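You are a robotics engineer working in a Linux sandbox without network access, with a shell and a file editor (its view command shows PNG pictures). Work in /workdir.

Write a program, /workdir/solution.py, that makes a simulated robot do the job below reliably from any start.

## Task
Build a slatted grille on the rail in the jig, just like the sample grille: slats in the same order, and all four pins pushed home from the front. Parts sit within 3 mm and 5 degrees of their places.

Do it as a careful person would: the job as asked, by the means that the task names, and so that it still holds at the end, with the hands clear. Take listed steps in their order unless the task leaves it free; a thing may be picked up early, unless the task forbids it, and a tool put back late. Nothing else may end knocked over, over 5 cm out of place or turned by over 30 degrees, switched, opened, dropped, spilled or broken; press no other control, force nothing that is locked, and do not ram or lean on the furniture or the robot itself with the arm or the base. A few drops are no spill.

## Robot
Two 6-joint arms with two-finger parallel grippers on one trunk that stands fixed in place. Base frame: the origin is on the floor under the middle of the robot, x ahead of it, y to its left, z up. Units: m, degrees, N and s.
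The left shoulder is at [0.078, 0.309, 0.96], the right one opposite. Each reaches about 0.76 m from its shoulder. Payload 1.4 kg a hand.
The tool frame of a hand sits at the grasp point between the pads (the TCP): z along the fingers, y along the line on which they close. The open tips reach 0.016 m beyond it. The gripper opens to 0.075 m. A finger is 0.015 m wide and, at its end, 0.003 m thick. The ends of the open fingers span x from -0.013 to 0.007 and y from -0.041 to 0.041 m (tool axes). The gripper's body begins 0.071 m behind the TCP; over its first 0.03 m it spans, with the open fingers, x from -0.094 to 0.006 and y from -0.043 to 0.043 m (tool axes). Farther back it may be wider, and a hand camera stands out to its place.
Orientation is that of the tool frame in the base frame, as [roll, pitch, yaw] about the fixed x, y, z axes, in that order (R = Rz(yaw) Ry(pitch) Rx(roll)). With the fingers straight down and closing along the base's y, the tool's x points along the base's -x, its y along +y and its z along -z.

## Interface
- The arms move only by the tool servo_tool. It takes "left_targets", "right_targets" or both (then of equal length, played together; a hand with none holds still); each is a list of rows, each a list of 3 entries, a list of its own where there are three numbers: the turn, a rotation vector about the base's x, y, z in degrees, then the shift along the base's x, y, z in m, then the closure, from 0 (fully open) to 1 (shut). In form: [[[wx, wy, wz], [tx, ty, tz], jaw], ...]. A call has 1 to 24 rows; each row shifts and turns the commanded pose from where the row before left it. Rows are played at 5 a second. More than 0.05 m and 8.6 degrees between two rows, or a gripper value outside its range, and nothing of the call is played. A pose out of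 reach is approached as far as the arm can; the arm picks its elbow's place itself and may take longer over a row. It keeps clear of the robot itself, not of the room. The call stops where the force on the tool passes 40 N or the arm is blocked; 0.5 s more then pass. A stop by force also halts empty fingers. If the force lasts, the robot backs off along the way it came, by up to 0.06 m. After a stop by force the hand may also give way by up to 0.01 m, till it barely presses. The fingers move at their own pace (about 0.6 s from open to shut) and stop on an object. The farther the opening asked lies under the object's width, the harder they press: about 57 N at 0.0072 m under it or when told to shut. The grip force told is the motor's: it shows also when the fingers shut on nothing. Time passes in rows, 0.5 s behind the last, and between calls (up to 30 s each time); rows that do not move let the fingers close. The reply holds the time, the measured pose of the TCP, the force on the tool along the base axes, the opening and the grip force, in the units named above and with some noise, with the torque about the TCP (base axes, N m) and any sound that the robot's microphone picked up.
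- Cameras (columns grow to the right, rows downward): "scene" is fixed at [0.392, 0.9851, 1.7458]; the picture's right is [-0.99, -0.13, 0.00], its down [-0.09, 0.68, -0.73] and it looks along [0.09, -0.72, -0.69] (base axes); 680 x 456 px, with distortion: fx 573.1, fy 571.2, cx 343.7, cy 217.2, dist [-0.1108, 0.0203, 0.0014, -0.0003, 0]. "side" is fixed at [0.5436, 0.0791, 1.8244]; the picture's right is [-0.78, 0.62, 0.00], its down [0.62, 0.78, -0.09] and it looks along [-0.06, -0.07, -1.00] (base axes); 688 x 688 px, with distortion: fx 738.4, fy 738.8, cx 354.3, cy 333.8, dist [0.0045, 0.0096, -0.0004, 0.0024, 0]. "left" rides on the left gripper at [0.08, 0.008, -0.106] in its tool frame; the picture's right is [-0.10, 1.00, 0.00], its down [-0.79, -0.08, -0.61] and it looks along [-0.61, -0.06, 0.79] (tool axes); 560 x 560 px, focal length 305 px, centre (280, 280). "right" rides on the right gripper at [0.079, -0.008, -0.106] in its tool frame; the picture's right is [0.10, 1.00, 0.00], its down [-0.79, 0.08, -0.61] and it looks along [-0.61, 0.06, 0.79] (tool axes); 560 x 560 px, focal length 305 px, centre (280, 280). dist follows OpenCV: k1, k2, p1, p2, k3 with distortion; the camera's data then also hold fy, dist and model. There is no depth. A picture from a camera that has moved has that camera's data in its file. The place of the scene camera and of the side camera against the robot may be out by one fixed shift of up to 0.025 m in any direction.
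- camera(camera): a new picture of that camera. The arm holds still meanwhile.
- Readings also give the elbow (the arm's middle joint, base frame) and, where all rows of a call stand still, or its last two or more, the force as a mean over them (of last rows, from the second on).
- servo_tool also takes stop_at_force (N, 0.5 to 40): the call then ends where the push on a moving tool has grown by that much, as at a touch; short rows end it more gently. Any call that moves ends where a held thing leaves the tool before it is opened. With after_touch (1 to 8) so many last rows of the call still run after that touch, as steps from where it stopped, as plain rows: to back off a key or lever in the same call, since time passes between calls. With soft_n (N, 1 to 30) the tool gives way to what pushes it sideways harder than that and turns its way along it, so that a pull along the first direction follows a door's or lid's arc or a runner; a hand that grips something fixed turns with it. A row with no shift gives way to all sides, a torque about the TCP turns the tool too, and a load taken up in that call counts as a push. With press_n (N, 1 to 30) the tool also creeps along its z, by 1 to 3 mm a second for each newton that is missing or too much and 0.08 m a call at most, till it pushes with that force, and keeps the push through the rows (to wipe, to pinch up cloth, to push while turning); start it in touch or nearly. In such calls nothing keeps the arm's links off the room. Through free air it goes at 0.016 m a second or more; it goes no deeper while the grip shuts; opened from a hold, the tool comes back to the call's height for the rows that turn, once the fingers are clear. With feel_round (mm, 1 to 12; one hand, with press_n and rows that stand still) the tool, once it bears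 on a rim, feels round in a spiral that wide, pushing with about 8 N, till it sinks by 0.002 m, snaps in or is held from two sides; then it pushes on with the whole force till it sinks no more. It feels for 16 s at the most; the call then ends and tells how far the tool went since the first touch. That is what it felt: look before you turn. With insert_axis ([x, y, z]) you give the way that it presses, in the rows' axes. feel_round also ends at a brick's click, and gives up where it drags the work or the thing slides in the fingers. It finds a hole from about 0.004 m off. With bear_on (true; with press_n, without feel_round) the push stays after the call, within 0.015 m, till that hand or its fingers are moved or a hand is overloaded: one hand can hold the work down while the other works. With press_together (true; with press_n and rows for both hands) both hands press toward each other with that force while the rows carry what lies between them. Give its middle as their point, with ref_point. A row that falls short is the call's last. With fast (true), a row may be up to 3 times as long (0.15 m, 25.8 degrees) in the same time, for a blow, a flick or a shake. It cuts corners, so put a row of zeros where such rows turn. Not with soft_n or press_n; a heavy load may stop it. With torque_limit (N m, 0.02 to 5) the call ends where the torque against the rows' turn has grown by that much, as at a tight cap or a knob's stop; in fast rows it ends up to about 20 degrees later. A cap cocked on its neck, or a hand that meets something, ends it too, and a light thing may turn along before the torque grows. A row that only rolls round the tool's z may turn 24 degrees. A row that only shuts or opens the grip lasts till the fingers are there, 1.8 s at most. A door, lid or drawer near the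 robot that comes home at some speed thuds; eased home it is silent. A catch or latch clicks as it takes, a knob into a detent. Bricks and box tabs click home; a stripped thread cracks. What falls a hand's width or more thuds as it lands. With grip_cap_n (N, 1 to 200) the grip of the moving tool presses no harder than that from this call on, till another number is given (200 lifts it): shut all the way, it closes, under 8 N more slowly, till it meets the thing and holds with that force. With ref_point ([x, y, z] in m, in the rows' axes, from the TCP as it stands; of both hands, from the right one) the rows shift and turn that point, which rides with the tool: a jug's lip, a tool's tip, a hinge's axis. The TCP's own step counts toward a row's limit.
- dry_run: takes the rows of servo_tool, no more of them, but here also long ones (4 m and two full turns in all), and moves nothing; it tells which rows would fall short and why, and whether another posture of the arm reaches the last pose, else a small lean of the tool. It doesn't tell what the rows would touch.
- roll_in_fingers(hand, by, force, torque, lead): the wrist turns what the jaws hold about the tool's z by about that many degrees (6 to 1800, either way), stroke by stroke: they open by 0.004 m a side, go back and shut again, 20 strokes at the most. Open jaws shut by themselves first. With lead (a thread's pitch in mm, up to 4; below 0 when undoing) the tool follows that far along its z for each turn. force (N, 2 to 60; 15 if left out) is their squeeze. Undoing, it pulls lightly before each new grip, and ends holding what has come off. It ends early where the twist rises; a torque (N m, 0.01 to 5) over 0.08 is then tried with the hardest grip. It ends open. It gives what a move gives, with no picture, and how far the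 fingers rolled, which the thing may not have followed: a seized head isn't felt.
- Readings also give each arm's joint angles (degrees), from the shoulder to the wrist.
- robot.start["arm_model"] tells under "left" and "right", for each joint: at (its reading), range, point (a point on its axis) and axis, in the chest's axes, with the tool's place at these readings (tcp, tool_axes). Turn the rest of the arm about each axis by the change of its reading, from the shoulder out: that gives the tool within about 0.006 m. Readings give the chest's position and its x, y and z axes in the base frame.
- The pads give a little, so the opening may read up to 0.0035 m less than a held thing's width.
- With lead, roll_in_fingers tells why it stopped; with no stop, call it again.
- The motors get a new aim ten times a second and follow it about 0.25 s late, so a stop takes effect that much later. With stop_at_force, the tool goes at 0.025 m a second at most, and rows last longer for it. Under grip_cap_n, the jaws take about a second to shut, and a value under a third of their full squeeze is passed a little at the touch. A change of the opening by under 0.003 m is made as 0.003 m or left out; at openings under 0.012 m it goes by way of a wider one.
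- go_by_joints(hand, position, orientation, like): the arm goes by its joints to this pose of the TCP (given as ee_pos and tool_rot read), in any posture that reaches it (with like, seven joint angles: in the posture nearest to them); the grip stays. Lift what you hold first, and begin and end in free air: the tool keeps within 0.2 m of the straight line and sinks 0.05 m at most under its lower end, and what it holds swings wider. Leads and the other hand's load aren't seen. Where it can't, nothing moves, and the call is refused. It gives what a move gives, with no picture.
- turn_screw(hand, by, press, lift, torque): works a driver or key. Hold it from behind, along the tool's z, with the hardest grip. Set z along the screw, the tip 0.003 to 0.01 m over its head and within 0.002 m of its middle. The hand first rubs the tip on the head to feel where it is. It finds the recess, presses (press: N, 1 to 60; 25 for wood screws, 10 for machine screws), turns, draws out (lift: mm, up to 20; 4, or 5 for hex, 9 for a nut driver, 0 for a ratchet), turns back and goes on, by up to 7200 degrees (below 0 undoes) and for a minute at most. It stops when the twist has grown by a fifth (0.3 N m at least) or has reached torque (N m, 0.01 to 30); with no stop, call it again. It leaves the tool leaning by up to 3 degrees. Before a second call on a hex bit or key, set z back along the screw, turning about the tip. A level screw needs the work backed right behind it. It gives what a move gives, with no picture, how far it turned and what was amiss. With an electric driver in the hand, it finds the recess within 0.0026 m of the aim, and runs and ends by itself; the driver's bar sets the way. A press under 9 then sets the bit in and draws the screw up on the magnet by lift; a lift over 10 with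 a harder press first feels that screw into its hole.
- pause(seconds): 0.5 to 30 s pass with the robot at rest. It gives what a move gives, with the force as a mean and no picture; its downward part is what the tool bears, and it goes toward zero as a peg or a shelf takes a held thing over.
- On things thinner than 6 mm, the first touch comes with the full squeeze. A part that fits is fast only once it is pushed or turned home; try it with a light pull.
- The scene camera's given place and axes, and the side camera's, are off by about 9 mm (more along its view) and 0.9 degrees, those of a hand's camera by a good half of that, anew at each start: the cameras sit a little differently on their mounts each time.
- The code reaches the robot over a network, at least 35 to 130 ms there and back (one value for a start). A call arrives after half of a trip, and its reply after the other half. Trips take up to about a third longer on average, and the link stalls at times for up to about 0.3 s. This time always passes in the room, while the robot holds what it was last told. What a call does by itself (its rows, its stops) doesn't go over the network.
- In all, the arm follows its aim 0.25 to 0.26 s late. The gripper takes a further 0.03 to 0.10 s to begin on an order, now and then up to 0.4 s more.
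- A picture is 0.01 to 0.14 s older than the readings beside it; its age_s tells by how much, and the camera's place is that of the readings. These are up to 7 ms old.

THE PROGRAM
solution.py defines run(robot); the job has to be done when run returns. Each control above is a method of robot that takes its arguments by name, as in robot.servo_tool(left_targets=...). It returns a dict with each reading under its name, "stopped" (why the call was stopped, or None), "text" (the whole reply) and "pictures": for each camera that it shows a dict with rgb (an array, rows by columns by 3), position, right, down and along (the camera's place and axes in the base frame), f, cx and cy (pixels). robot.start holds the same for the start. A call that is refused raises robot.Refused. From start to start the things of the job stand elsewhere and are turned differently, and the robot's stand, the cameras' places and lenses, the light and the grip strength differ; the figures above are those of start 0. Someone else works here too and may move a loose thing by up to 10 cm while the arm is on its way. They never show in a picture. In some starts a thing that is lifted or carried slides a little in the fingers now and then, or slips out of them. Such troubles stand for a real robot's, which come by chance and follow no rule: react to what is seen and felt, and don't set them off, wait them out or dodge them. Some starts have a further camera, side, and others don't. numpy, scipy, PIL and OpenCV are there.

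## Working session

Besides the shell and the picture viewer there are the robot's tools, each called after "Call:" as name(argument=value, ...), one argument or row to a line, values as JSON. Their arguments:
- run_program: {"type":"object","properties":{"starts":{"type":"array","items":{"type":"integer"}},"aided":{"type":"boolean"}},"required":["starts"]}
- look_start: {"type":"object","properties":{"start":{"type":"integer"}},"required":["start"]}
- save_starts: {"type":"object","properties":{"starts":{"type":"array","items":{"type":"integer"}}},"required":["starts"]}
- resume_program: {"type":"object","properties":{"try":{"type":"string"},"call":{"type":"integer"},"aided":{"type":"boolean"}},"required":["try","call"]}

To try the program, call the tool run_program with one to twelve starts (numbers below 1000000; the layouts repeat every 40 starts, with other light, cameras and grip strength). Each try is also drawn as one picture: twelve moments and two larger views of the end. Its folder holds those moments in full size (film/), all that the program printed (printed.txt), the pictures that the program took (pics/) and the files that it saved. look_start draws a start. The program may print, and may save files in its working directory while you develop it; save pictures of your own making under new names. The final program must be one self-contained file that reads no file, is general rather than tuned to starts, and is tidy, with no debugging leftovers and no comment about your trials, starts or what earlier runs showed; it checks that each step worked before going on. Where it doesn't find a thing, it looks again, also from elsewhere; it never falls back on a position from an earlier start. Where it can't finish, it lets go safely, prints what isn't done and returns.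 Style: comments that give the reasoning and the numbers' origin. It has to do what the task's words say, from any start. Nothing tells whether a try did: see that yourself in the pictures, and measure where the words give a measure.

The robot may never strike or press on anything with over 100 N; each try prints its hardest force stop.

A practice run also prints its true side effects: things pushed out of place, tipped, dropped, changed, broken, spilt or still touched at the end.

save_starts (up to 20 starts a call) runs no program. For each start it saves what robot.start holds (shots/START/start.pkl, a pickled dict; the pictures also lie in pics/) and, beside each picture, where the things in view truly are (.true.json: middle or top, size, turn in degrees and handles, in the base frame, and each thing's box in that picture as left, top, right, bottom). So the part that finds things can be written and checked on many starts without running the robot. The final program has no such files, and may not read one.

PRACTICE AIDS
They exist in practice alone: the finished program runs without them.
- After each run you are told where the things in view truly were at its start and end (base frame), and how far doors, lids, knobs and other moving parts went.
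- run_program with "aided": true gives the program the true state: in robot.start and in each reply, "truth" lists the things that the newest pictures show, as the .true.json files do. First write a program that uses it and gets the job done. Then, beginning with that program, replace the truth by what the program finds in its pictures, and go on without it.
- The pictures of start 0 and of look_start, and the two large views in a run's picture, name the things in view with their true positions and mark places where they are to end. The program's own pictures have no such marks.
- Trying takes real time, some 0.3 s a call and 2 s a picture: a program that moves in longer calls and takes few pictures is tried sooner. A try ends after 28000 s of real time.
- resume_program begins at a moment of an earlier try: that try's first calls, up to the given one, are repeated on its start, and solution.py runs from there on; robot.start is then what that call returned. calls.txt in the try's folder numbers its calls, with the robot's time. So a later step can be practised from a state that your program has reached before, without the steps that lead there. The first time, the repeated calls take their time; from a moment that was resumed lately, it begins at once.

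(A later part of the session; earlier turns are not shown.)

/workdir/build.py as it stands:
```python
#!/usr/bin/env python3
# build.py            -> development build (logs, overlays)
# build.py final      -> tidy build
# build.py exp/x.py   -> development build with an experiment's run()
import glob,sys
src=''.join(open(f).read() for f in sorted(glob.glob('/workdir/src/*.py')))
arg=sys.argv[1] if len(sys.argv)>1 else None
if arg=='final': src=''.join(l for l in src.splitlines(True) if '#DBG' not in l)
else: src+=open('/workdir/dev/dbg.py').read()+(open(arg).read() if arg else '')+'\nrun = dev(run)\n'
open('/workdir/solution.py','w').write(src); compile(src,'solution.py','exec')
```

```bash
cd /workdir && cat src/70_cell.py && ./build.py && echo built
```

```text
# ----------------------------------------------------------------------------
# The robot at its bench: moving and looking
# ----------------------------------------------------------------------------

class Trouble(Exception):
    """A step didn't work as it should have."""


class Stuck(Trouble):
    """A trouble that trying again won't mend."""


class Cell:
    """The two arms and what they know of the things on the bench."""

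    ROWS = 24                # a call's limit
    ROW = (0.04, 8 * DEG)    # a little under a row's limits
    SHAKE = np.array([1, 1, -1, 1, -1, 1])  # the joints' shares in a shake
    AJAR = 6 * MM            # nearly shut, the fingers hide least
    EMPTY = 2.5 * MM         # a slat, the thinnest part, reads about 5 mm
    ROOM = 7 * DEG           # kept from the joints' ends, for corrections

    def __init__(self, robot):
        self.robot, self.belief = robot, Belief()
        self.random = np.random.default_rng(0)
        self.arms = [Arm(name, robot.start, self.belief) for name in ("left", "right")]
        self.fixtures = [Body(kind, self.belief) for kind in (JIG, SAMPLE, RACK, RACK, BLOCK)]
        self.jig, self.sample, *self.racks, self.block = self.fixtures
        slats = [SLATS[material] for material, count in SLAT_COUNT.items() for _ in range(count)]
        self.parts = [Body(kind, self.belief) for kind in [STILE, STILE, RAIL] + slats + [PIN] * 4]
        # The plate that carries the arms, and until the bench is surveyed, all that may stand on it.
        self.plate = Shape().bulk((-300, 130), 520, (0, 880), ROBOT).done()
        self.unknown = Shape().bulk((420, 1200), 900, (0, 1050), ANY).bulk((0, 420), 900, (0, 950), ANY).done()
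        self.front = 0.0

    def other(self, arm):
        return self.arms[arm is self.arms[0]]

    def bodies(self):
        return [body for body in self.fixtures + self.parts if body.known]

    def ghosts(self):
        """Till a lost stile is found, it may be standing in its mortise."""
        return [(part.shape, self.jig.place() @ part.home) for part in self.parts
                if part.kind is STILE and part.home is not None and not part.known]

    def space(self, arm, alone=False, without=()):
        """What the arm must not touch; alone leaves out the other arm and what that holds."""
        other = self.other(arm)
        scene = [(body.shape, body.place()) for body in self.bodies()
                 if body is not arm.held and body not in without and not (alone and body is other.held)]
        scene += [(self.plate, np.eye(4)), (self.unknown, np.eye(4)), *self.ghosts()]
        return Space(scene + ([] if alone else other.shapes(other.q, other.width)))

    # --- moving

    def lose(self, part):
        for arm in self.arms:
            if arm.held is part:
                arm.held = None
        part.put(part.place(), doubt(0, 0)).known = part.built = False
        raise Trouble(f"the {part.kind.name} is not where it was")

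    def play(self, arm, postures):
        """Plays one row for each posture. Tells whether all were played without a stop."""
        commands = [arm.command]
        for q in np.clip(postures, arm.low + DEG, arm.high - DEG):
            twist = twist_between(commands[-1], arm.as_read(q)).reshape(2, 3)
            count = int((np.linalg.norm(twist, axis=1) / self.ROW).max() / 1.05) + 1
            commands += list(between(commands[-1], arm.as_read(q), np.arange(1, count + 1) / count))
        rows = [[(rotvec(b[:3, :3] @ a[:3, :3].T) / DEG).tolist(), (b - a)[:3, 3].tolist(),
                 1 - float(arm.opening / FULL_OPENING)] for a, b in zip(commands, commands[1:])]
        for first in range(0, len(rows), self.ROWS):
            reply = self.robot.servo_tool(**{arm.name + "_targets": rows[first:first + self.ROWS]})
            arm.command = commands[min(first + self.ROWS, len(rows))]
            for each in self.arms:
                each.take(reply)
            log_move(reply, arm, len(rows[first:first + self.ROWS]))  #DBG
            if reply["stopped"] or "out of reach" in reply["text"]:
                arm.command = arm.read_pose(reply)  # later rows start from where the arm got to
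                arm.droop = arm.lean = np.zeros(6)
            for each in self.arms:
                if each.held and each.width < self.EMPTY:
                    self.lose(each.held)
            if reply["stopped"]:
                return False
        return True

    def paced(self, arm, path, pace=1.0):
        """Postures along a path, from the commanded one on, each a row's length from the last."""
        path = [arm.angles(arm.command), *path]
        fine = np.vstack([np.linspace(a, b, int(stride(a, b) / (5 * MM)) + 2) for a, b in zip(path, path[1:])])
        tools = [arm.as_read(q) for q in fine]
        steps = np.array([twist_between(a, b) for a, b in zip(tools, tools[1:])]).reshape(-1, 2, 3)
        rows = np.r_[0, np.cumsum((np.linalg.norm(steps, axis=2) / self.ROW).max(1))] / pace
        # Shorter rows at both ends, so that the arm starts and stops gently.
        speeds = np.r_[0.5, np.ones(max(0, math.ceil(rows[-1] - 1.25))), 0.5, 0.25]
        marks = np.cumsum(speeds) / speeds.sum() * rows[-1]
        return list(np.transpose([np.interp(marks, rows, angles) for angles in fine.T]))

    def travel(self, arm, goal, ask=True):
        """Takes the arm to a posture, round all that is known; the other arm may be asked to make way."""
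        ask = ask and not self.other(arm).held
        for attempt in range(1 + ask):
            space = self.space(arm)
            free = arm.clearance(space, goal, 3 * MM) > min(
                2 * MM, arm.clearance(self.space(arm, alone=True), goal, 3 * MM) - MM)
            path = Route(arm, space, arm.q, goal, self.front, self.random).find() if free else None
            if path:
                arm.droop = arm.lean = np.zeros(6)
                played, read = self.play(arm, self.paced(arm, path[1:])), arm.as_read(arm.q)
                if not played or apart(read, arm.command) > 0.025:
                    arm.command = read
                    raise Trouble(f"the {arm.name} arm was stopped on its way")
                # Rows are relative, so small shortfalls add up; an empty hand at rest shows by how much.
                arm.command = between(arm.command, read, [0 if arm.held else 0.3])[0]
                return
            if attempt < ask:
                self.park(self.other(arm))
        checkpoint(self, ("noway", arm.name, goal.round(4).tolist()))  #DBG
        raise Trouble(f"no free way for the {arm.name} arm")

    def park(self, arm):
        if stride(arm.q, arm.parked) > 0.03:
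            self.travel(arm, arm.parked, ask=False)

    def make_way(self, arm, postures, width=None):
        """Parks the other arm if it is near any of these postures."""
        other = self.other(arm)
        space = Space(other.shapes(other.q, other.width))
        if any(space.clearance(arm.shapes(q, FULL_OPENING), 0.03, bench=0) < 0.03 for q in postures):
            self.park(other)

    def slide(self, arm, tools, shake=0.0, leans=None):
        """Plays true poses of the tool, one a row, each with a lean; without, the last lean fades.
        A joint sticks until its command is some 0.3 degrees off; shaking the commands (degrees,
        for each row) lets it creep to their mean."""
        postures, rows = arm.solve(np.array(tools)), np.arange(len(tools))
        if arm.room(postures).min() < DEG:
            raise Trouble(f"out of the {arm.name} arm's reach")
        swing = np.multiply(shake, DEG) * (-1) ** rows
        swing[-1] = 0
        if leans is None:
            leans = np.outer(ramp(rows + 1, min(len(rows), 6), 0), arm.lean)
        arm.lean = leans[-1]
        return self.play(arm, postures - arm.droop + leans + np.outer(swing, self.SHAKE))

    def glide(self, arm, tool, step=8 * MM, shake=0.0):
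        """Takes the tool straight to a pose, by a step a row."""
        start = arm.aim()
        count = math.ceil(apart(start, tool) / step + 0.01)
        return self.slide(arm, between(start, tool, np.arange(1, count + 1) / count), shake)

    def settle(self, arm, tool, shake=0.8):
        """Glides to a pose and stays there while a shake dies away. The droop that shows then is
        taken up in further rounds, but never so much of it that the hand could press hard."""
        before = arm.aim()
        for attempt in range(4):
            start = arm.aim()
            count = math.ceil(apart(start, tool) / (6 * MM) + 0.01)
            tools = between(start, tool, np.minimum(np.arange(1, count + 9) / count, 1))
            self.slide(arm, tools, np.r_[np.zeros(count), np.linspace(shake, 0.1, 8)])
            log("  settle", (arm.place() - tool)[:3, 3].round(4) / MM)  #DBG
            off = norm((arm.place() - tool)[:3, 3])
            if apart(arm.place(), tool) < 2 * MM or off > 12 * MM or attempt == 3:
                break
            arm.droop = np.clip(arm.droop + 0.6 * (arm.q - arm.solve(tool)), -1.3 * DEG, 1.3 * DEG)
        if off > 5 * MM:
            self.glide(arm, before)
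            raise Trouble(f"the {arm.name} hand met something")

    def grip(self, arm, opening):
        arm.opening = min(opening, FULL_OPENING)
        self.play(arm, [arm.angles(arm.command)])

    # --- looking

    def shoot(self, arm):
        data = self.robot.camera(camera=arm.name)["pictures"][arm.name]
        arm.take_picture(data)
        shot, other = Shot(data, arm), self.other(arm)
        back = inv(shot.place())
        robot = arm.shapes(arm.q, arm.width)[:3] + other.shapes(other.q, other.width)
        shot.robot = [(shape, back @ T) for shape, T in robot]
        shot.raw = data["rgb"]  #DBG
        return self.freeze(shot)

    def freeze(self, shot, without=()):
        """Fixes the shot's camera, and lets all that is known hide what is looked for in it."""
        shot.frozen = shot.place()
        shot.scenery = shot.robot
        shot.scenery = shot.scene([body for body in self.bodies() if body not in without])
        return shot

    def learn(self, shot, guesses=()):
        """Updates the belief from a new shot. Things that aren't where they should be are left
        out, and shot.agreement tells which those are."""
        shot.frozen, shot.agreement, shot.seen = None, {}, {}
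        things, amiss = [Finger(shot.arm, side) for side in (1, -1)] + self.bodies(), []
        if not shot.arm.sighted:
            self.sight_fingers(shot, things[:2])
        guesses = self.get_bearings(shot, things, dict(guesses))
        while things:
            shot.scenery = shot.robot[2:]
            shot.scenery = shot.scene(amiss)
            fit = Fit(self.belief, [shot], things, {key: guesses[key] for key in guesses if key in things})
            shot.agreement.update(fit.agreement)
            shot.seen.update(fit.seen)
            wrong = [thing for thing in things if fit.seen[thing] > 0 and fit.agreement[thing] < 0.4]
            if not wrong:
                fit.keep()
                break
            fit.undo()
            amiss += wrong
            things = [thing for thing in things if thing not in wrong]
        for body in self.bodies():
            body.agreement += (shot.seen[body] > 3) * (shot.agreement[body] - body.agreement) / 2
        log_shot(self, shot, fit)  #DBG
        return self.freeze(shot)

    def sight_fingers(self, shot, fingers):
        """A camera may sit a centimetre off its place, too far for one fit; so several start
        from places round it."""
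        arm, usual = shot.arm, shot.arm.state
        shot.scenery = []

        def agreement(shift):
            arm.state = usual.copy()
            arm.state[Arm.MOUNT, :3] += np.multiply(shift, MM)
            fit = Fit(self.belief, [shot], fingers)
            fit.undo()
            return min(fit.agreement.values()) - 0.003 * norm(shift)

        arm.sighted = agreement(max(itertools.product((0, -6, 6), (0, -6, 6), (0, -9, 9)), key=agreement)) > 0.8
        if not arm.sighted:
            arm.state = usual

    def get_bearings(self, shot, things, guesses):
        """In a posture unlike the earlier ones, the arm may be too far out for a fit, and farther
        than the belief allows. Then errors are drawn from a widened belief, and fits start from those
        that suit the fixtures' outlines best. Gives the guesses that the best fit started from."""
        def agreement(start):
            fit = Fit(self.belief, [shot], things, start)
            fit.undo()
            return fit.overall(things[2:])

        shot.scenery, cov = shot.robot[2:], self.belief.cov.copy()
        plain, starts = agreement(guesses), [guesses]
        if plain > 0.88:
            return guesses
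        self.belief.loosen(shot.arm.index[Arm.WANDER], np.diag(Arm.SURPRISE ** 2))
        marks = [body for body in self.fixtures if body.known and body not in guesses]
        if marks and plain < 0.8:
            errors = self.random.multivariate_normal(np.zeros(len(cov)), 1.5 * self.belief.cov, 3000)
            tries = {}
            for body, link, (_, T) in zip(marks, shot.links(marks, len(cov)), shot.scene(marks)):
                tries[body] = poses(-errors @ link[:3].T, -errors @ link[3:].T) @ T
            scan = Scan([shot])
            scores = sum(scan.outlined(body.kind.rough, shot.place() @ tries[body], 8 * MM) for body in marks)
            starts += [{body: tries[body][i] for body in marks} | guesses for i in np.argsort(-scores)[:4]]
        scores = [agreement(start) for start in starts]
        if max(scores) > plain + 0.04:
            log("  SURPRISE", round(plain, 2), np.round(scores, 2))  #DBG
            return starts[np.argmax(scores)]
        self.belief.cov = cov
        return guesses

    def look(self, arm):
        return self.learn(self.shoot(arm))

    def viewpoints(self, arm, points, distance, toward, leeway):
        """Postures from which the camera has the points in its picture, with their costs: for
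        straying from the distance and from the direction toward the camera, and for the way there."""
        count = 30000
        turns = Rotation.random(count, self.random).as_rotvec()
        # The half of the picture that the fingers leave free, in focal lengths.
        aim = unit(np.c_[self.random.uniform((-0.55, -0.65), (0.55, 0.0), (count, 2)), np.ones(count)])
        far = self.random.uniform(0, 1, count) ** 2
        cameras = poses(points.mean(0), turns)
        sight = np.einsum("hij,hj->hi", cameras[:, :3, :3], aim)
        cameras[:, :3, 3] -= sight * (distance * (1 + far))[:, None]
        cost = (np.arccos(np.clip(-sight @ unit(toward), -1, 1)) / (leeway * DEG)) ** 2 + 4 * far
        cameras, cost = cameras[cost < 12], cost[cost < 12]
        q = arm.solve(cameras @ inv(arm.lens()))
        seen = carried(np.linalg.inv(cameras), points)
        good = (arm.room(q) > 1.5 * self.ROOM) & np.all(np.abs(seen[..., :2]) < 0.85 * seen[..., 2:], (1, 2))
        return zip((cost + 1.5 * stride(q, arm.q))[good], itertools.repeat(arm), q[good])

    def view(self, points, distance, toward=Z, leeway=30, arms=None, of=(), busy=()):
        """Brings a free hand's camera to where it has a clear view of the points, which belong
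        to the bodies named in of, and is clear of the other arm's busy postures. Gives that arm."""
        points = np.reshape(points, (-1, 3))
        arms = arms or [arm for arm in self.arms if not arm.held]
        options = [option for arm in arms for option in self.viewpoints(arm, points, distance, toward, leeway)]
        spaces = {arm: self.space(arm) for arm in arms}
        taken = Space([shape for q in busy for shape in self.other(arms[0]).shapes(q, FULL_OPENING)])
        scene = [(body.shape, body.place()) for body in self.bodies() if body not in of]
        best = (np.inf, None, None)
        for cost, arm, q in sorted(options, key=lambda option: option[0]):
            if cost < best[0] and arm.clearance(spaces[arm], q, Route.MARGIN) >= Route.MARGIN \
                    and taken.clearance(arm.shapes(q, self.AJAR), 0.04, bench=0) >= 0.04:
                other, back = self.other(arm), inv(arm.place(q) @ arm.lens())
                shapes = scene + arm.shapes(q, self.AJAR)[:3] + other.shapes(other.q, other.width)
                seen = at(back, points)
                depth = cast(Pinhole(), [(shape, back @ T) for shape, T in shapes], Pinhole().project(seen))[0]
                hidden = np.mean(depth < seen[:, 2] - 5 * MM)
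                best = min(best, (cost + 12 * hidden, arm, q), key=lambda option: option[0])
        _, arm, q = best
        if arm is None:
            raise Trouble("no place to look from")
        log("view", arm.name, "cost", round(best[0], 1))  #DBG
        arm.opening = self.AJAR
        self.travel(arm, q)
        return arm
built
```

Call:
run_program(
  starts=[200,203,206,207,209,210,211,212,228,229,230,231],
)

```text
start 200: the program ran to its end; ended at 1966 s after 975 calls; force stops 0; side effects: none; picture: runs/034_start200/film.png
truly, at the start (base frame, m): grille stile middle [0.412, 0.041, 0.749], turned -8.0 degrees; grille stile middle [0.503, 0.041, 0.749], turned -9.0 degrees; white slat middle [0.405, -0.25, 0.754], turned -90.0 degrees; beech slat middle [0.405, 0.29, 0.758], turned -90.0 degrees; walnut slat middle [0.557, -0.25, 0.754], turned -90.0 degrees; beech slat middle [0.443, 0.29, 0.758], turned -90.0 degrees; white slat middle [0.443, -0.25, 0.754], turned -90.0 degrees; beech slat middle [0.481, 0.29, 0.758], turned -90.0 degrees; white slat middle [0.481, -0.25, 0.754], turned -90.0 degrees; beech slat middle [0.519, 0.29, 0.758], turned -90.0 degrees; walnut slat middle [0.595, -0.25, 0.754], turned -90.0 degrees; beech slat middle [0.557, 0.29, 0.758], turned -90.0 degrees; white slat middle [0.519, -0.25, 0.754], turned -90.0 degrees; top grille rail middle [0.731, -0.158, 0.756], turned -108.0 degrees; walnut pin middle [0.67, 0.358, 0.757], turned -90.0 degrees; walnut pin middle [0.67, 0.313, 0.757], turned -90.0 degrees
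truly, at the end (base frame, m): grille stile middle [0.595, 0.107, 0.909], turned -89.0 degrees; grille stile middle [0.595, -0.067, 0.909], turned 88.0 degrees; white slat middle [0.595, 0.021, 0.826], turned -90.0 degrees; beech slat middle [0.595, 0.02, 0.843], turned -90.0 degrees; walnut slat middle [0.595, 0.02, 0.859], turned 90.0 degrees; beech slat middle [0.595, 0.02, 0.876], turned -90.0 degrees; white slat middle [0.595, 0.021, 0.892], turned -90.0 degrees; beech slat middle [0.595, 0.021, 0.908], turned 91.0 degrees; white slat middle [0.595, 0.021, 0.925], turned 91.0 degrees; beech slat middle [0.595, 0.021, 0.941], turned -89.0 degrees; walnut slat middle [0.595, 0.021, 0.958], turned -89.0 degrees; beech slat middle [0.595, 0.021, 0.974], turned -89.0 degrees; white slat middle [0.595, 0.021, 0.991], turned 91.0 degrees; top grille rail middle [0.595, 0.02, 1.015], turned -90.0 degrees; walnut pin middle [0.591, -0.069, 0.809], turned 90.0 degrees; walnut pin middle [0.59, -0.069, 1.01], turned 79.0 degrees
The grille is built.

start 203: the program ran to its end; ended at 1876 s after 965 calls; force stops 0; side effects: none; picture: runs/034_start203/film.png
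truly, at the start (base frame, m): grille stile middle [0.347, 0.115, 0.749], turned -10.0 degrees; grille stile middle [0.426, 0.104, 0.749], turned -8.0 degrees; white slat middle [0.355, -0.2, 0.754], turned -90.0 degrees; beech slat middle [0.355, 0.34, 0.758], turned -90.0 degrees; walnut slat middle [0.507, -0.2, 0.754], turned -90.0 degrees; beech slat middle [0.393, 0.34, 0.758], turned -90.0 degrees; white slat middle [0.393, -0.2, 0.754], turned -90.0 degrees; beech slat middle [0.431, 0.34, 0.758], turned -90.0 degrees; white slat middle [0.431, -0.2, 0.754], turned -90.0 degrees; beech slat middle [0.469, 0.34, 0.758], turned -90.0 degrees; walnut slat middle [0.545, -0.2, 0.754], turned -90.0 degrees; beech slat middle [0.507, 0.34, 0.758], turned -90.0 degrees; white slat middle [0.469, -0.2, 0.754], turned -90.0 degrees; top grille rail middle [0.721, -0.151, 0.756], turned -121.0 degrees; walnut pin middle [0.62, 0.408, 0.757], turned -90.0 degrees; walnut pin middle [0.62, 0.363, 0.757], turned -90.0 degrees
truly, at the end (base frame, m): grille stile middle [0.545, 0.158, 0.909], turned -90.0 degrees; grille stile middle [0.545, -0.016, 0.909], turned 90.0 degrees; white slat middle [0.545, 0.071, 0.826], turned -90.0 degrees; beech slat middle [0.545, 0.071, 0.843], turned -90.0 degrees; walnut slat middle [0.545, 0.071, 0.859], turned 90.0 degrees; beech slat middle [0.545, 0.071, 0.876], turned -90.0 degrees; white slat middle [0.545, 0.071, 0.892], turned -90.0 degrees; beech slat middle [0.545, 0.071, 0.908], turned -90.0 degrees; white slat middle [0.545, 0.071, 0.925], turned -90.0 degrees; beech slat middle [0.545, 0.072, 0.941], turned -90.0 degrees; walnut slat middle [0.545, 0.071, 0.958], turned -90.0 degrees; beech slat middle [0.545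, 0.071, 0.974], turned -90.0 degrees; white slat middle [0.545, 0.071, 0.991], turned 90.0 degrees; top grille rail middle [0.545, 0.071, 1.015], turned -90.0 degrees; walnut pin middle [0.54, -0.018, 0.809], turned 92.0 degrees; walnut pin middle [0.54, 0.16, 0.809], turned 87.0 degrees
The grille is built.

start 206: the program ran to its end; ended at 191 s after 83 calls; force stops 0; side effects: none; picture: runs/034_start206/film.png
truly, at the start (base frame, m): grille stile middle [0.361, 0.119, 0.749], turned -7.0 degrees; grille stile middle [0.441, 0.059, 0.749], turned 10.0 degrees; white slat middle [0.355, -0.2, 0.754], turned -90.0 degrees; beech slat middle [0.355, 0.34, 0.758], turned -90.0 degrees; walnut slat middle [0.507, -0.2, 0.754], turned -90.0 degrees; beech slat middle [0.393, 0.34, 0.758], turned -90.0 degrees; white slat middle [0.393, -0.2, 0.754], turned -90.0 degrees; beech slat middle [0.431, 0.34, 0.758], turned -90.0 degrees; white slat middle [0.431, -0.2, 0.754], turned -90.0 degrees; beech slat middle [0.469, 0.34, 0.758], turned -90.0 degrees; walnut slat middle [0.545, -0.2, 0.754], turned -90.0 degrees; beech slat middle [0.507, 0.34, 0.758], turned -90.0 degrees; white slat middle [0.469, -0.2, 0.754], turned -90.0 degrees; top grille rail middle [0.68, -0.064, 0.756], turned -99.0 degrees; walnut pin middle [0.62, 0.408, 0.757], turned -90.0 degrees; walnut pin middle [0.62, 0.363, 0.757], turned -90.0 degrees
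truly, at the end (base frame, m): grille stile middle [0.545, 0.158, 0.909], turned -89.0 degrees; grille stile middle [0.48, 0.033, 0.753], turned 179.0 degrees; white slat middle [0.355, -0.2, 0.754], turned -90.0 degrees; beech slat middle [0.355, 0.34, 0.758], turned -90.0 degrees; walnut slat middle [0.507, -0.2, 0.754], turned -90.0 degrees; beech slat middle [0.393, 0.34, 0.758], turned -90.0 degrees; white slat middle [0.393, -0.2, 0.754], turned -90.0 degrees; beech slat middle [0.431, 0.34, 0.758], turned -90.0 degrees; white slat middle [0.431, -0.2, 0.754], turned -90.0 degrees; beech slat middle [0.469, 0.34, 0.758], turned -90.0 degrees; walnut slat middle [0.545, -0.2, 0.754], turned -90.0 degrees; beech slat middle [0.507, 0.34, 0.758], turned -90.0 degrees; white slat middle [0.469, -0.2, 0.754], turned -90.0 degrees; top grille rail middle [0.68, -0.064, 0.756], turned -99.0 degrees; walnut pin middle [0.62, 0.408, 0.757], turned -90.0 degrees; walnut pin middle [0.62, 0.363, 0.757], turned -90.0 degrees
Not finished: no way to pick up the stile. Not built in: stile, top rail, beech slat, beech slat, beech slat, beech slat, beech slat, white slat, white slat, white slat, white slat, walnut slat, walnut slat, pin, pin, pin, pin.

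start 207: the program ran to its end; ended at 1800 s after 901 calls; force stops 0; side effects: none; picture: runs/034_start207/film.png
truly, at the start (base frame, m): grille stile middle [0.252, -0.034, 0.749], turned -8.0 degrees; grille stile middle [0.364, -0.017, 0.749], turned -6.0 degrees; white slat middle [0.255, -0.3, 0.754], turned -90.0 degrees; beech slat middle [0.255, 0.24, 0.758], turned -90.0 degrees; walnut slat middle [0.407, -0.3, 0.754], turned -90.0 degrees; beech slat middle [0.293, 0.24, 0.758], turned -90.0 degrees; white slat middle [0.293, -0.3, 0.754], turned -90.0 degrees; beech slat middle [0.331, 0.24, 0.758], turned -90.0 degrees; white slat middle [0.331, -0.3, 0.754], turned -90.0 degrees; beech slat middle [0.369, 0.24, 0.758], turned -90.0 degrees; walnut slat middle [0.445, -0.3, 0.754], turned -90.0 degrees; beech slat middle [0.407, 0.24, 0.758], turned -90.0 degrees; white slat middle [0.369, -0.3, 0.754], turned -90.0 degrees; top grille rail middle [0.6, -0.213, 0.756], turned -94.0 degrees; walnut pin middle [0.52, 0.307, 0.757], turned -90.0 degrees; walnut pin middle [0.52, 0.262, 0.757], turned -90.0 degrees
truly, at the end (base frame, m): grille stile middle [0.445, 0.057, 0.909], turned -90.0 degrees; grille stile middle [0.446, -0.117, 0.909], turned 90.0 degrees; white slat middle [0.445, -0.03, 0.826], turned -90.0 degrees; beech slat middle [0.445, -0.031, 0.843], turned -90.0 degrees; walnut slat middle [0.445, -0.031, 0.859], turned 90.0 degrees; beech slat middle [0.445, -0.031, 0.876], turned -90.0 degrees; white slat middle [0.445, -0.031, 0.892], turned -90.0 degrees; beech slat middle [0.445, -0.031, 0.908], turned -90.0 degrees; white slat middle [0.445, -0.031, 0.925], turned -90.0 degrees; beech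 slat middle [0.445, -0.031, 0.941], turned 90.0 degrees; walnut slat middle [0.445, -0.031, 0.958], turned -90.0 degrees; beech slat middle [0.445, -0.031, 0.974], turned -90.0 degrees; white slat middle [0.445, -0.031, 0.991], turned -90.0 degrees; top grille rail middle [0.445, -0.03, 1.015], turned -90.0 degrees; walnut pin middle [0.441, -0.119, 0.809], turned 90.0 degrees; walnut pin middle [0.44, 0.058, 1.01], turned 101.0 degrees
The grille is built.

start 209: the program ran to its end; ended at 1956 s after 969 calls; force stops 0; side effects: none; picture: runs/034_start209/film.png
truly, at the start (base frame, m): grille stile middle [0.356, 0.007, 0.749], turned 6.0 degrees; grille stile middle [0.437, 0.066, 0.749], turned 15.0 degrees; white slat middle [0.355, -0.25, 0.754], turned -90.0 degrees; beech slat middle [0.355, 0.29, 0.758], turned -90.0 degrees; walnut slat middle [0.507, -0.25, 0.754], turned -90.0 degrees; beech slat middle [0.393, 0.29, 0.758], turned -90.0 degrees; white slat middle [0.393, -0.25, 0.754], turned -90.0 degrees; beech slat middle [0.431, 0.29, 0.758], turned -90.0 degrees; white slat middle [0.431, -0.25, 0.754], turned -90.0 degrees; beech slat middle [0.469, 0.29, 0.758], turned -90.0 degrees; walnut slat middle [0.545, -0.25, 0.754], turned -90.0 degrees; beech slat middle [0.507, 0.29, 0.758], turned -90.0 degrees; white slat middle [0.469, -0.25, 0.754], turned -90.0 degrees; top grille rail middle [0.682, -0.178, 0.756], turned 68.0 degrees; walnut pin middle [0.62, 0.358, 0.757], turned -90.0 degrees; walnut pin middle [0.62, 0.313, 0.757], turned -90.0 degrees
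truly, at the end (base frame, m): grille stile middle [0.545, 0.107, 0.909], turned -90.0 degrees; grille stile middle [0.545, -0.067, 0.909], turned 90.0 degrees; white slat middle [0.545, 0.02, 0.826], turned -90.0 degrees; beech slat middle [0.545, 0.019, 0.843], turned -90.0 degrees; walnut slat middle [0.545, 0.02, 0.859], turned 90.0 degrees; beech slat middle [0.545, 0.02, 0.876], turned -90.0 degrees; white slat middle [0.545, 0.019, 0.892], turned -90.0 degrees; beech slat middle [0.545, 0.019, 0.908], turned -90.0 degrees; white slat middle [0.545, 0.019, 0.925], turned -90.0 degrees; beech slat middle [0.545, 0.019, 0.941], turned 90.0 degrees; walnut slat middle [0.545, 0.019, 0.958], turned -90.0 degrees; beech slat middle [0.545, 0.019, 0.974], turned -90.0 degrees; white slat middle [0.545, 0.019, 0.991], turned 90.0 degrees; top grille rail middle [0.545, 0.02, 1.015], turned 90.0 degrees; walnut pin middle [0.54, -0.069, 0.809], turned -88.0 degrees; walnut pin middle [0.54, -0.069, 1.01], turned -79.0 degrees
The grille is built.

start 210: the program ran to its end; ended at 2081 s after 1019 calls; force stops 0; side effects: none; picture: runs/034_start210/film.png
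truly, at the start (base frame, m): grille stile middle [0.347, -0.048, 0.749], turned -2.0 degrees; grille stile middle [0.422, -0.117, 0.749], turned 4.0 degrees; white slat middle [0.355, -0.35, 0.754], turned -90.0 degrees; beech slat middle [0.355, 0.19, 0.758], turned -90.0 degrees; walnut slat middle [0.507, -0.35, 0.754], turned -90.0 degrees; beech slat middle [0.393, 0.19, 0.758], turned -90.0 degrees; white slat middle [0.393, -0.35, 0.754], turned -90.0 degrees; beech slat middle [0.431, 0.19, 0.758], turned -90.0 degrees; white slat middle [0.431, -0.35, 0.754], turned -90.0 degrees; beech slat middle [0.469, 0.19, 0.758], turned -90.0 degrees; walnut slat middle [0.545, -0.35, 0.754], turned -90.0 degrees; beech slat middle [0.507, 0.19, 0.758], turned -90.0 degrees; white slat middle [0.469, -0.35, 0.754], turned -90.0 degrees; top grille rail middle [0.695, -0.229, 0.756], turned -60.0 degrees; walnut pin middle [0.62, 0.257, 0.757], turned -90.0 degrees; walnut pin middle [0.62, 0.212, 0.757], turned -90.0 degrees
truly, at the end (base frame, m): grille stile middle [0.545, 0.007, 0.909], turned -90.0 degrees; grille stile middle [0.545, -0.167, 0.909], turned 90.0 degrees; white slat middle [0.545, -0.079, 0.826], turned -90.0 degrees; beech slat middle [0.545, -0.08, 0.843], turned -90.0 degrees; walnut slat middle [0.545, -0.079, 0.859], turned -90.0 degrees; beech slat middle [0.545, -0.08, 0.876], turned -90.0 degrees; white slat middle [0.545, -0.08, 0.892], turned 90.0 degrees; beech slat middle [0.545, -0.08, 0.908], turned -90.0 degrees; white slat middle [0.545, -0.08, 0.925], turned -90.0 degrees; beech slat middle [0.545, -0.08, 0.941], turned -90.0 degrees; walnut slat middle [0.545, -0.08, 0.958], turned 90.0 degrees; beech slat middle [0.545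, -0.08, 0.974], turned 90.0 degrees; white slat middle [0.545, -0.08, 0.991], turned 90.0 degrees; top grille rail middle [0.545, -0.08, 1.015], turned 90.0 degrees; walnut pin middle [0.54, 0.009, 0.809], turned 93.0 degrees; walnut pin middle [0.541, -0.169, 0.809], turned 90.0 degrees
The grille is built.

start 211: the program ran to its end; ended at 2028 s after 994 calls; force stops 0; side effects: none; picture: runs/034_start211/film.png
truly, at the start (base frame, m): grille stile middle [0.311, -0.125, 0.749], turned -1.0 degrees; grille stile middle [0.381, -0.056, 0.749], turned 11.0 degrees; white slat middle [0.305, -0.35, 0.754], turned -90.0 degrees; beech slat middle [0.305, 0.19, 0.758], turned -90.0 degrees; walnut slat middle [0.457, -0.35, 0.754], turned -90.0 degrees; beech slat middle [0.343, 0.19, 0.758], turned -90.0 degrees; white slat middle [0.343, -0.35, 0.754], turned -90.0 degrees; beech slat middle [0.381, 0.19, 0.758], turned -90.0 degrees; white slat middle [0.381, -0.35, 0.754], turned -90.0 degrees; beech slat middle [0.419, 0.19, 0.758], turned -90.0 degrees; walnut slat middle [0.495, -0.35, 0.754], turned -90.0 degrees; beech slat middle [0.457, 0.19, 0.758], turned -90.0 degrees; white slat middle [0.419, -0.35, 0.754], turned -90.0 degrees; top grille rail middle [0.588, -0.306, 0.756], turned -117.0 degrees; walnut pin middle [0.57, 0.258, 0.757], turned -90.0 degrees; walnut pin middle [0.57, 0.213, 0.757], turned -90.0 degrees
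truly, at the end (base frame, m): grille stile middle [0.495, 0.007, 0.909], turned -90.0 degrees; grille stile middle [0.496, -0.167, 0.909], turned 90.0 degrees; white slat middle [0.495, -0.08, 0.826], turned -90.0 degrees; beech slat middle [0.495, -0.08, 0.843], turned -90.0 degrees; walnut slat middle [0.495, -0.079, 0.859], turned -90.0 degrees; beech slat middle [0.495, -0.08, 0.876], turned -90.0 degrees; white slat middle [0.495, -0.08, 0.892], turned 90.0 degrees; beech slat middle [0.495, -0.08, 0.908], turned -90.0 degrees; white slat middle [0.495, -0.08, 0.925], turned -90.0 degrees; beech slat middle [0.496, -0.08, 0.941], turned -90.0 degrees; walnut slat middle [0.496, -0.08, 0.958], turned -90.0 degrees; beech slat middle [0.496, -0.08, 0.974], turned -90.0 degrees; white slat middle [0.496, -0.08, 0.991], turned 90.0 degrees; top grille rail middle [0.495, -0.079, 1.015], turned -90.0 degrees; walnut pin middle [0.491, -0.168, 0.809], turned 90.0 degrees; walnut pin middle [0.49, 0.009, 0.809], turned 101.0 degrees
The grille is built.

start 212: the program ran to its end; ended at 403 s after 208 calls; force stops 0; side effects: sd slat0 is still touched; picture: runs/034_start212/film.png
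truly, at the start (base frame, m): grille stile middle [0.317, 0.073, 0.749], turned -3.0 degrees; grille stile middle [0.409, 0.035, 0.749], turned 10.0 degrees; white slat middle [0.305, -0.2, 0.754], turned -90.0 degrees; beech slat middle [0.305, 0.34, 0.758], turned -90.0 degrees; walnut slat middle [0.457, -0.2, 0.754], turned -90.0 degrees; beech slat middle [0.343, 0.34, 0.758], turned -90.0 degrees; white slat middle [0.343, -0.2, 0.754], turned -90.0 degrees; beech slat middle [0.381, 0.34, 0.758], turned -90.0 degrees; white slat middle [0.381, -0.2, 0.754], turned -90.0 degrees; beech slat middle [0.419, 0.34, 0.758], turned -90.0 degrees; walnut slat middle [0.495, -0.2, 0.754], turned -90.0 degrees; beech slat middle [0.457, 0.34, 0.758], turned -90.0 degrees; white slat middle [0.419, -0.2, 0.754], turned -90.0 degrees; top grille rail middle [0.573, -0.189, 0.756], turned -64.0 degrees; walnut pin middle [0.57, 0.408, 0.757], turned -90.0 degrees; walnut pin middle [0.57, 0.363, 0.757], turned -90.0 degrees
truly, at the end (base frame, m): grille stile middle [0.495, 0.158, 0.909], turned -90.0 degrees; grille stile middle [0.495, -0.016, 0.909], turned 90.0 degrees; white slat middle [0.495, 0.072, 0.834], turned -90.0 degrees; beech slat middle [0.305, 0.34, 0.758], turned -90.0 degrees; walnut slat middle [0.457, -0.2, 0.754], turned -90.0 degrees; beech slat middle [0.343, 0.34, 0.758], turned -90.0 degrees; white slat middle [0.343, -0.2, 0.754], turned -90.0 degrees; beech slat middle [0.381, 0.34, 0.758], turned -90.0 degrees; white slat middle [0.381, -0.2, 0.754], turned -90.0 degrees; beech slat middle [0.419, 0.34, 0.758], turned -90.0 degrees; walnut slat middle [0.495, -0.2, 0.754], turned -90.0 degrees; beech slat middle [0.457, 0.34, 0.758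], turned -90.0 degrees; white slat middle [0.419, -0.2, 0.754], turned -90.0 degrees; top grille rail middle [0.573, -0.189, 0.756], turned -64.0 degrees; walnut pin middle [0.57, 0.408, 0.757], turned -90.0 degrees; walnut pin middle [0.57, 0.363, 0.757], turned -90.0 degrees
Not finished: out of the left arm's reach. Not built in: top rail, beech slat, beech slat, beech slat, beech slat, beech slat, white slat, white slat, white slat, walnut slat, walnut slat, pin, pin, pin, pin.
The hands are not clear: out of the left arm's reach.

start 228: the program ran to its end; ended at 2085 s after 1045 calls; force stops 0; side effects: none; picture: runs/034_start228/film.png
truly, at the start (base frame, m): grille stile middle [0.409, 0.054, 0.749], turned 7.0 degrees; grille stile middle [0.519, 0.081, 0.749], turned -2.0 degrees; white slat middle [0.405, -0.2, 0.754], turned -90.0 degrees; beech slat middle [0.376, 0.347, 0.743], turned -90.0 degrees; walnut slat middle [0.557, -0.2, 0.754], turned -90.0 degrees; beech slat middle [0.443, 0.34, 0.758], turned -90.0 degrees; white slat middle [0.443, -0.2, 0.754], turned -90.0 degrees; beech slat middle [0.481, 0.34, 0.758], turned -90.0 degrees; white slat middle [0.481, -0.2, 0.754], turned -90.0 degrees; beech slat middle [0.519, 0.34, 0.758], turned -90.0 degrees; walnut slat middle [0.595, -0.2, 0.754], turned -90.0 degrees; beech slat middle [0.557, 0.34, 0.758], turned -90.0 degrees; white slat middle [0.519, -0.2, 0.754], turned -90.0 degrees; top grille rail middle [0.725, -0.175, 0.756], turned -103.0 degrees; walnut pin middle [0.67, 0.408, 0.757], turned -90.0 degrees; walnut pin middle [0.67, 0.363, 0.757], turned -90.0 degrees
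truly, at the end (base frame, m): grille stile middle [0.595, 0.157, 0.909], turned -90.0 degrees; grille stile middle [0.596, -0.017, 0.909], turned 90.0 degrees; white slat middle [0.595, 0.071, 0.826], turned -90.0 degrees; beech slat middle [0.595, 0.071, 0.843], turned 90.0 degrees; walnut slat middle [0.595, 0.071, 0.859], turned 90.0 degrees; beech slat middle [0.595, 0.07, 0.876], turned 90.0 degrees; white slat middle [0.595, 0.071, 0.892], turned -90.0 degrees; beech slat middle [0.595, 0.07, 0.908], turned -90.0 degrees; white slat middle [0.596, 0.071, 0.925], turned -90.0 degrees; beech slat middle [0.596, 0.071, 0.941], turned -90.0 degrees; walnut slat middle [0.596, 0.071, 0.958], turned -90.0 degrees; beech slat middle [0.596, 0.071, 0.974], turned -90.0 degrees; white slat middle [0.596, 0.071, 0.991], turned -90.0 degrees; top grille rail middle [0.596, 0.07, 1.015], turned -90.0 degrees; walnut pin middle [0.591, -0.02, 1.01], turned 79.0 degrees; walnut pin middle [0.591, 0.159, 1.01], turned 79.0 degrees
The grille is built.

start 229: the program ran to its end; ended at 2151 s after 1127 calls; force stops 0; side effects: none; picture: runs/034_start229/film.png
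truly, at the start (base frame, m): grille stile middle [0.357, 0.064, 0.749], turned -8.0 degrees; grille stile middle [0.447, 0.01, 0.749], turned 5.0 degrees; white slat middle [0.355, -0.2, 0.754], turned -90.0 degrees; beech slat middle [0.355, 0.34, 0.758], turned -90.0 degrees; walnut slat middle [0.507, -0.2, 0.754], turned -90.0 degrees; beech slat middle [0.393, 0.34, 0.758], turned -90.0 degrees; white slat middle [0.393, -0.2, 0.754], turned -90.0 degrees; beech slat middle [0.431, 0.34, 0.758], turned -90.0 degrees; white slat middle [0.431, -0.2, 0.754], turned -90.0 degrees; beech slat middle [0.469, 0.34, 0.758], turned -90.0 degrees; walnut slat middle [0.545, -0.2, 0.754], turned -90.0 degrees; beech slat middle [0.507, 0.34, 0.758], turned -90.0 degrees; white slat middle [0.469, -0.2, 0.754], turned -90.0 degrees; top grille rail middle [0.711, -0.033, 0.756], turned -112.0 degrees; walnut pin middle [0.62, 0.407, 0.757], turned -90.0 degrees; walnut pin middle [0.62, 0.362, 0.757], turned -90.0 degrees
truly, at the end (base frame, m): grille stile middle [0.545, 0.157, 0.909], turned -90.0 degrees; grille stile middle [0.545, -0.017, 0.909], turned 90.0 degrees; white slat middle [0.545, 0.071, 0.826], turned -90.0 degrees; beech slat middle [0.545, 0.071, 0.843], turned -90.0 degrees; walnut slat middle [0.545, 0.07, 0.859], turned 90.0 degrees; beech slat middle [0.545, 0.07, 0.876], turned 90.0 degrees; white slat middle [0.545, 0.07, 0.892], turned -90.0 degrees; beech slat middle [0.545, 0.07, 0.908], turned -90.0 degrees; white slat middle [0.545, 0.07, 0.925], turned -90.0 degrees; beech slat middle [0.545, 0.07, 0.941], turned -90.0 degrees; walnut slat middle [0.545, 0.07, 0.958], turned -90.0 degrees; beech slat middle [0.545, 0.07, 0.974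], turned -90.0 degrees; white slat middle [0.545, 0.07, 0.991], turned 90.0 degrees; top grille rail middle [0.545, 0.07, 1.015], turned -90.0 degrees; walnut pin middle [0.54, 0.159, 1.01], turned 79.0 degrees; walnut pin middle [0.54, -0.019, 1.01], turned -79.0 degrees
The grille is built.

start 230: the program ran to its end; ended at 1067 s after 499 calls; force stops 0; side effects: none; picture: runs/034_start230/film.png
truly, at the start (base frame, m): grille stile middle [0.312, 0.181, 0.749], turned 2.0 degrees; grille stile middle [0.382, 0.145, 0.749], turned 5.0 degrees; white slat middle [0.305, -0.15, 0.754], turned -90.0 degrees; beech slat middle [0.305, 0.39, 0.758], turned -90.0 degrees; walnut slat middle [0.457, -0.15, 0.754], turned -90.0 degrees; beech slat middle [0.343, 0.39, 0.758], turned -90.0 degrees; white slat middle [0.343, -0.15, 0.754], turned -90.0 degrees; beech slat middle [0.381, 0.39, 0.758], turned -90.0 degrees; white slat middle [0.381, -0.15, 0.754], turned -90.0 degrees; beech slat middle [0.419, 0.39, 0.758], turned -90.0 degrees; walnut slat middle [0.495, -0.15, 0.754], turned -90.0 degrees; beech slat middle [0.457, 0.39, 0.758], turned -90.0 degrees; white slat middle [0.419, -0.15, 0.754], turned -90.0 degrees; top grille rail middle [0.598, -0.033, 0.756], turned -94.0 degrees; walnut pin middle [0.57, 0.458, 0.757], turned -90.0 degrees; walnut pin middle [0.57, 0.413, 0.757], turned -90.0 degrees
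truly, at the end (base frame, m): grille stile middle [0.311, 0.2, 0.749], turned -53.0 degrees; grille stile middle [0.495, 0.033, 0.909], turned 90.0 degrees; white slat middle [0.479, 0.128, 0.811], turned -90.0 degrees; beech slat middle [0.305, 0.39, 0.758], turned -90.0 degrees; walnut slat middle [0.457, -0.15, 0.754], turned -90.0 degrees; beech slat middle [0.343, 0.39, 0.758], turned -90.0 degrees; white slat middle [0.343, -0.15, 0.754], turned -90.0 degrees; beech slat middle [0.381, 0.39, 0.758], turned -90.0 degrees; white slat middle [0.381, -0.15, 0.754], turned -90.0 degrees; beech slat middle [0.419, 0.39, 0.758], turned -90.0 degrees; walnut slat middle [0.495, -0.15, 0.754], turned -90.0 degrees; beech slat middle [0.457, 0.39, 0.758], turned -90.0 degrees; white slat middle [0.419, -0.15, 0.754], turned -90.0 degrees; top grille rail middle [0.598, -0.033, 0.756], turned -94.0 degrees; walnut pin middle [0.57, 0.458, 0.757], turned -90.0 degrees; walnut pin middle [0.57, 0.413, 0.757], turned -90.0 degrees
Not finished: the left hand met something. Not built in: stile, top rail, beech slat, beech slat, beech slat, beech slat, beech slat, white slat, white slat, white slat, walnut slat, walnut slat, pin, pin, pin, pin.

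start 231: the program ran to its end; ended at 1803 s after 907 calls; force stops 0; side effects: none; picture: runs/034_start231/film.png
truly, at the start (base frame, m): grille stile middle [0.32, 0.109, 0.749], turned 2.0 degrees; grille stile middle [0.407, 0.019, 0.749], turned -3.0 degrees; white slat middle [0.305, -0.2, 0.754], turned -90.0 degrees; beech slat middle [0.305, 0.34, 0.758], turned -90.0 degrees; walnut slat middle [0.457, -0.2, 0.754], turned -90.0 degrees; beech slat middle [0.343, 0.34, 0.758], turned -90.0 degrees; white slat middle [0.343, -0.2, 0.754], turned -90.0 degrees; beech slat middle [0.381, 0.34, 0.758], turned -90.0 degrees; white slat middle [0.381, -0.2, 0.754], turned -90.0 degrees; beech slat middle [0.419, 0.34, 0.758], turned -90.0 degrees; walnut slat middle [0.495, -0.2, 0.754], turned -90.0 degrees; beech slat middle [0.457, 0.34, 0.758], turned -90.0 degrees; white slat middle [0.419, -0.2, 0.754], turned -90.0 degrees; top grille rail middle [0.628, -0.083, 0.756], turned -99.0 degrees; walnut pin middle [0.57, 0.408, 0.757], turned -90.0 degrees; walnut pin middle [0.57, 0.363, 0.757], turned -90.0 degrees
truly, at the end (base frame, m): grille stile middle [0.495, 0.157, 0.909], turned -90.0 degrees; grille stile middle [0.495, -0.017, 0.909], turned 90.0 degrees; white slat middle [0.495, 0.069, 0.826], turned 90.0 degrees; beech slat middle [0.495, 0.069, 0.843], turned -90.0 degrees; walnut slat middle [0.495, 0.07, 0.859], turned 90.0 degrees; beech slat middle [0.495, 0.07, 0.876], turned -90.0 degrees; white slat middle [0.495, 0.07, 0.892], turned -90.0 degrees; beech slat middle [0.495, 0.07, 0.908], turned -90.0 degrees; white slat middle [0.495, 0.07, 0.925], turned -90.0 degrees; beech slat middle [0.495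, 0.07, 0.941], turned -90.0 degrees; walnut slat middle [0.495, 0.07, 0.958], turned 90.0 degrees; beech slat middle [0.495, 0.07, 0.974], turned -90.0 degrees; white slat middle [0.495, 0.07, 0.991], turned -90.0 degrees; top grille rail middle [0.495, 0.07, 1.015], turned -90.0 degrees; walnut pin middle [0.49, 0.159, 1.01], turned -101.0 degrees; walnut pin middle [0.49, -0.02, 1.01], turned 93.0 degrees
The grille is built.
```

```bash
cd /workdir && cp -r src src_034; ./sm 034; ./lg 034_start206 170 | tail -70
```

```text
034_start200 <6 pictures of bench contradict each other persist>find_fixtures> <12 pictures of bench contradict each other persist>find_fixtures> st:1 st:1 wh:1,1 be:1,1 wa:1,1 be:1,1 wh:1,1 be:1,1 wh:1,1 be:1,1 wa:1,1 be:1,2 wh:1,1 to:1,1 pi:2,P pi:2,P pi:2,P pi:2,P,P pi: pi: pi: pi:P | [975] real 2523 cpu 291 MB 253 began 06:50
034_start203 st:1 st:1 wh:1,1 be:1,1 wa:6,1 be:2,1 wh:1,1 be:1,1 wh:1,1 be:1,1 wa:1,1 be:1,3 wh:1,1 to:1,1 pi:1,P pi:1,P pi:2,P pi:3,P pi: pi: pi: pi: | [965] real 2541 cpu 332 MB 340 began 06:50
034_start206 st:1 <76 stile LOST bring>travel>play>lose> <80 no way to pick up stile bring>fetch>take_up>draw_near> <80 no way to pick up stile bring>fetch>take_up>draw_near> <80 no way to pick up stile bring>fetch>take_up>draw_near> <80 no way to pick up stile bring>fetch>take_up>draw_near> <80 no way to pick up stile bring>fetch>take_up>draw_near> <80 no way to pick up stile bring>fetch>take_up>draw_near> <80 no way to pick up stile bring>fetch>take_up>draw_near> | [83] real 316 cpu 66 MB 293 began 06:49
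034_start207 st:1 st:1 wh:1,1 be:1,1 wa:2,1 be:1,1 wh:1,1 be:1,1 wh:4,1 be:1,1 wa:1,1 be:1,1 wh:1,1 to:1,3 pi:1,P pi:1,P pi:2,P pi:2,P pi: pi: pi: pi: | [901] real 2421 cpu 308 MB 273 began 06:50
034_start209 st:1 st:1 wh:1,1 be:1,1 wa:1,1 be:1,1 wh:1,2 be:1,2 wh:1,1 be:1,1 wa:1,1 be:1,1 wh:1,1 to:2,1 pi:1,P pi:1,P pi:9,P pi:3,P,P pi: pi: pi: pi: | [969] real 2717 cpu 321 MB 340 began 06:50
034_start210 <44 stile LOST take_up>pick>hover_over>lose> st:1 st:1 wh:1,1 be:1,1 wa:1,1 be:12,6 wh:1,1 be:1,1 wh:1,1 be:1,1 wa:1,1 be:1,1 wh:1,1 to:1,1 pi:1,P pi:2,P pi:2,P pi:2,P,P,P pi: pi: pi: pi: | [1019] real 2707 cpu 321 MB 277 began 06:49
034_start211 st:1 st:1 wh:1,1 be:1,1 wa:1,1 be:1,1 wh:1,1 be:1,1 wh:1,1 be:1,1 wa:2,1 be:1,1 wh:2,2 to:1,1 pi:1,P pi:2,P <886 pin didn't go in advance>add>set_pin>thread> pi:10,2,P pi:2,P pi: pi: pi: pi:P | [994] real 2826 cpu 353 MB 269 began 06:50
034_start212 st:1 st:2 <208 out of left arm's reach set_slat>leave>glide>slide> <208 out of left arm's reach persist>back_out>glide>slide> <208 out of left arm's reach persist>back_out>glide>slide> <208 out of left arm's reach persist>back_out>glide>slide> <208 out of left arm's reach persist>back_out>glide>slide> <208 out of left arm's reach persist>back_out>glide>slide> <208 out of left arm's reach persist>back_out>glide>slide> <208 out of left arm's reach persist>back_out>glide>slide> <208 out of left arm's reach clear_away>back_out>glide>slide> <208 out of left arm's reach persist>back_out>glide>slide> <208 out of left arm's reach persist>back_out>glide>slide> <208 out of left arm's reach persist>back_out>glide>slide> <208 out of left arm's reach persist>back_out>glide>slide> <208 out of left arm's reach persist>back_out>glide>slide> <208 out of left arm's reach persist>back_out>glide>slide> <208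 out of left arm's reach persist>back_out>glide>slide> | [208] real 559 cpu 67 MB 274 began 06:49
034_start228 st:1 st:2 wh:1,1 be:2,2 wa:1,1 be:1,1 wh:1,1 be:1,1 wh:1,1 be:1,2 wa:1,1 be:1,1 wh:1,1 <735 right hand met something fetch>take_up>draw_near>settle> to:D,D,1,1 pi:1,P pi:1,P pi:2,P,P pi:3,P pi: pi: pi: pi: | [1045] real 2684 cpu 324 MB 602 began 06:50
034_start229 st:1 st:1 <246 white slat didn't go in advance>add>set_slat>seek> wh:14,1,1 be:1,1 wa:1,1 be:1,1 <517 white slat didn't go in advance>add>set_slat>seek> wh:1,14,1,1 be:1,1 wh:1,1 be:1,1 wa:1,1 be:1,2 wh:1,14 to:1,1 pi:1,P pi:1,P pi:2,P pi:3,P pi: pi: pi: pi: | [1127] real 2908 cpu 352 MB 645 began 06:49
034_start230 st:1 st:2 wh:1,1 <153 stile LOST advance>undisturbed>proud>lose> <239 stile sticks advance>add>set_stile>sink> <316 stile sticks advance>add>set_stile>sink> <378 stile sticks advance>add>set_stile>sink> <428 stile sticks advance>add>set_stile>sink> <457 out of left arm's reach sink>lead>glide>slide> <481 left hand met something add>set_stile>seek>settle> <492 left hand met something add>set_stile>seek>settle> | [499] real 1501 cpu 209 MB 530 began 06:50
034_start231 st:2 st:1 wh:1,1 be:1,1 wa:1,1 be:1,2 wh:1,1 be:1,1 wh:1,1 be:1,1 wa:1,1 be:1,1 wh:1,1 to:2,5 pi:1,P pi:2,P pi:2,P pi:2,P pi: pi: pi: pi: | [907] real 2466 cpu 316 MB 274 began 06:50
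[19] sample [3, 1, 4, 1, 3, 1, 3, 1, 4, 1, 3] 0.5427709
[21] sample [3, 1, 4, 1, 3, 1, 3, 1, 4, 1, 3] 0.5391654
[41] PICK stile left 1.3 [ -5.8   1.4   0.  -64.8  75.9 -75.9] [ -20.  -57.  108.   37.   -8. -103.]
[48] HELD left 0 0.3
[56]   AIM [-1.7  0.5  5.9] [-1.7  0.5  5.9]
[57]   PECK 0 [0. 0. 0.] [0. 0. 0.] [-2.  -0.5 -6.4]
[60]   SEEN [-0.8  0.1 -6.8] [-0.8  0.1 -6.8]
[62]   SINK 1 [[0.7, 0.7, 0.2]]
[68]   PROUD stile 0.9 [[-0.1, -0.2, 0.3]]
[68] SET stile
[68] PICK stile left 2.6 [-5.1 20.   0.  69.3 69.3 69.3] [-36. -34.  60.  63.   1.  45.]
[75] HELD left 0 1.0
[76] TROUBLE the stile is not where it was bring>travel>play>lose
[80] TROUBLE no way to pick up the stile bring>fetch>take_up>draw_near
[80] TROUBLE no way to pick up the stile bring>fetch>take_up>draw_near
[80] TROUBLE no way to pick up the stile bring>fetch>take_up>draw_near
[80] TROUBLE no way to pick up the stile bring>fetch>take_up>draw_near
[80] TROUBLE no way to pick up the stile bring>fetch>take_up>draw_near
[80] TROUBLE no way to pick up the stile bring>fetch>take_up>draw_near
[80] TROUBLE no way to pick up the stile bring>fetch>take_up>draw_near
[83] real 316 cpu 66 MB 293 began 06:49
```

View /workdir/runs/034_start206/film.png

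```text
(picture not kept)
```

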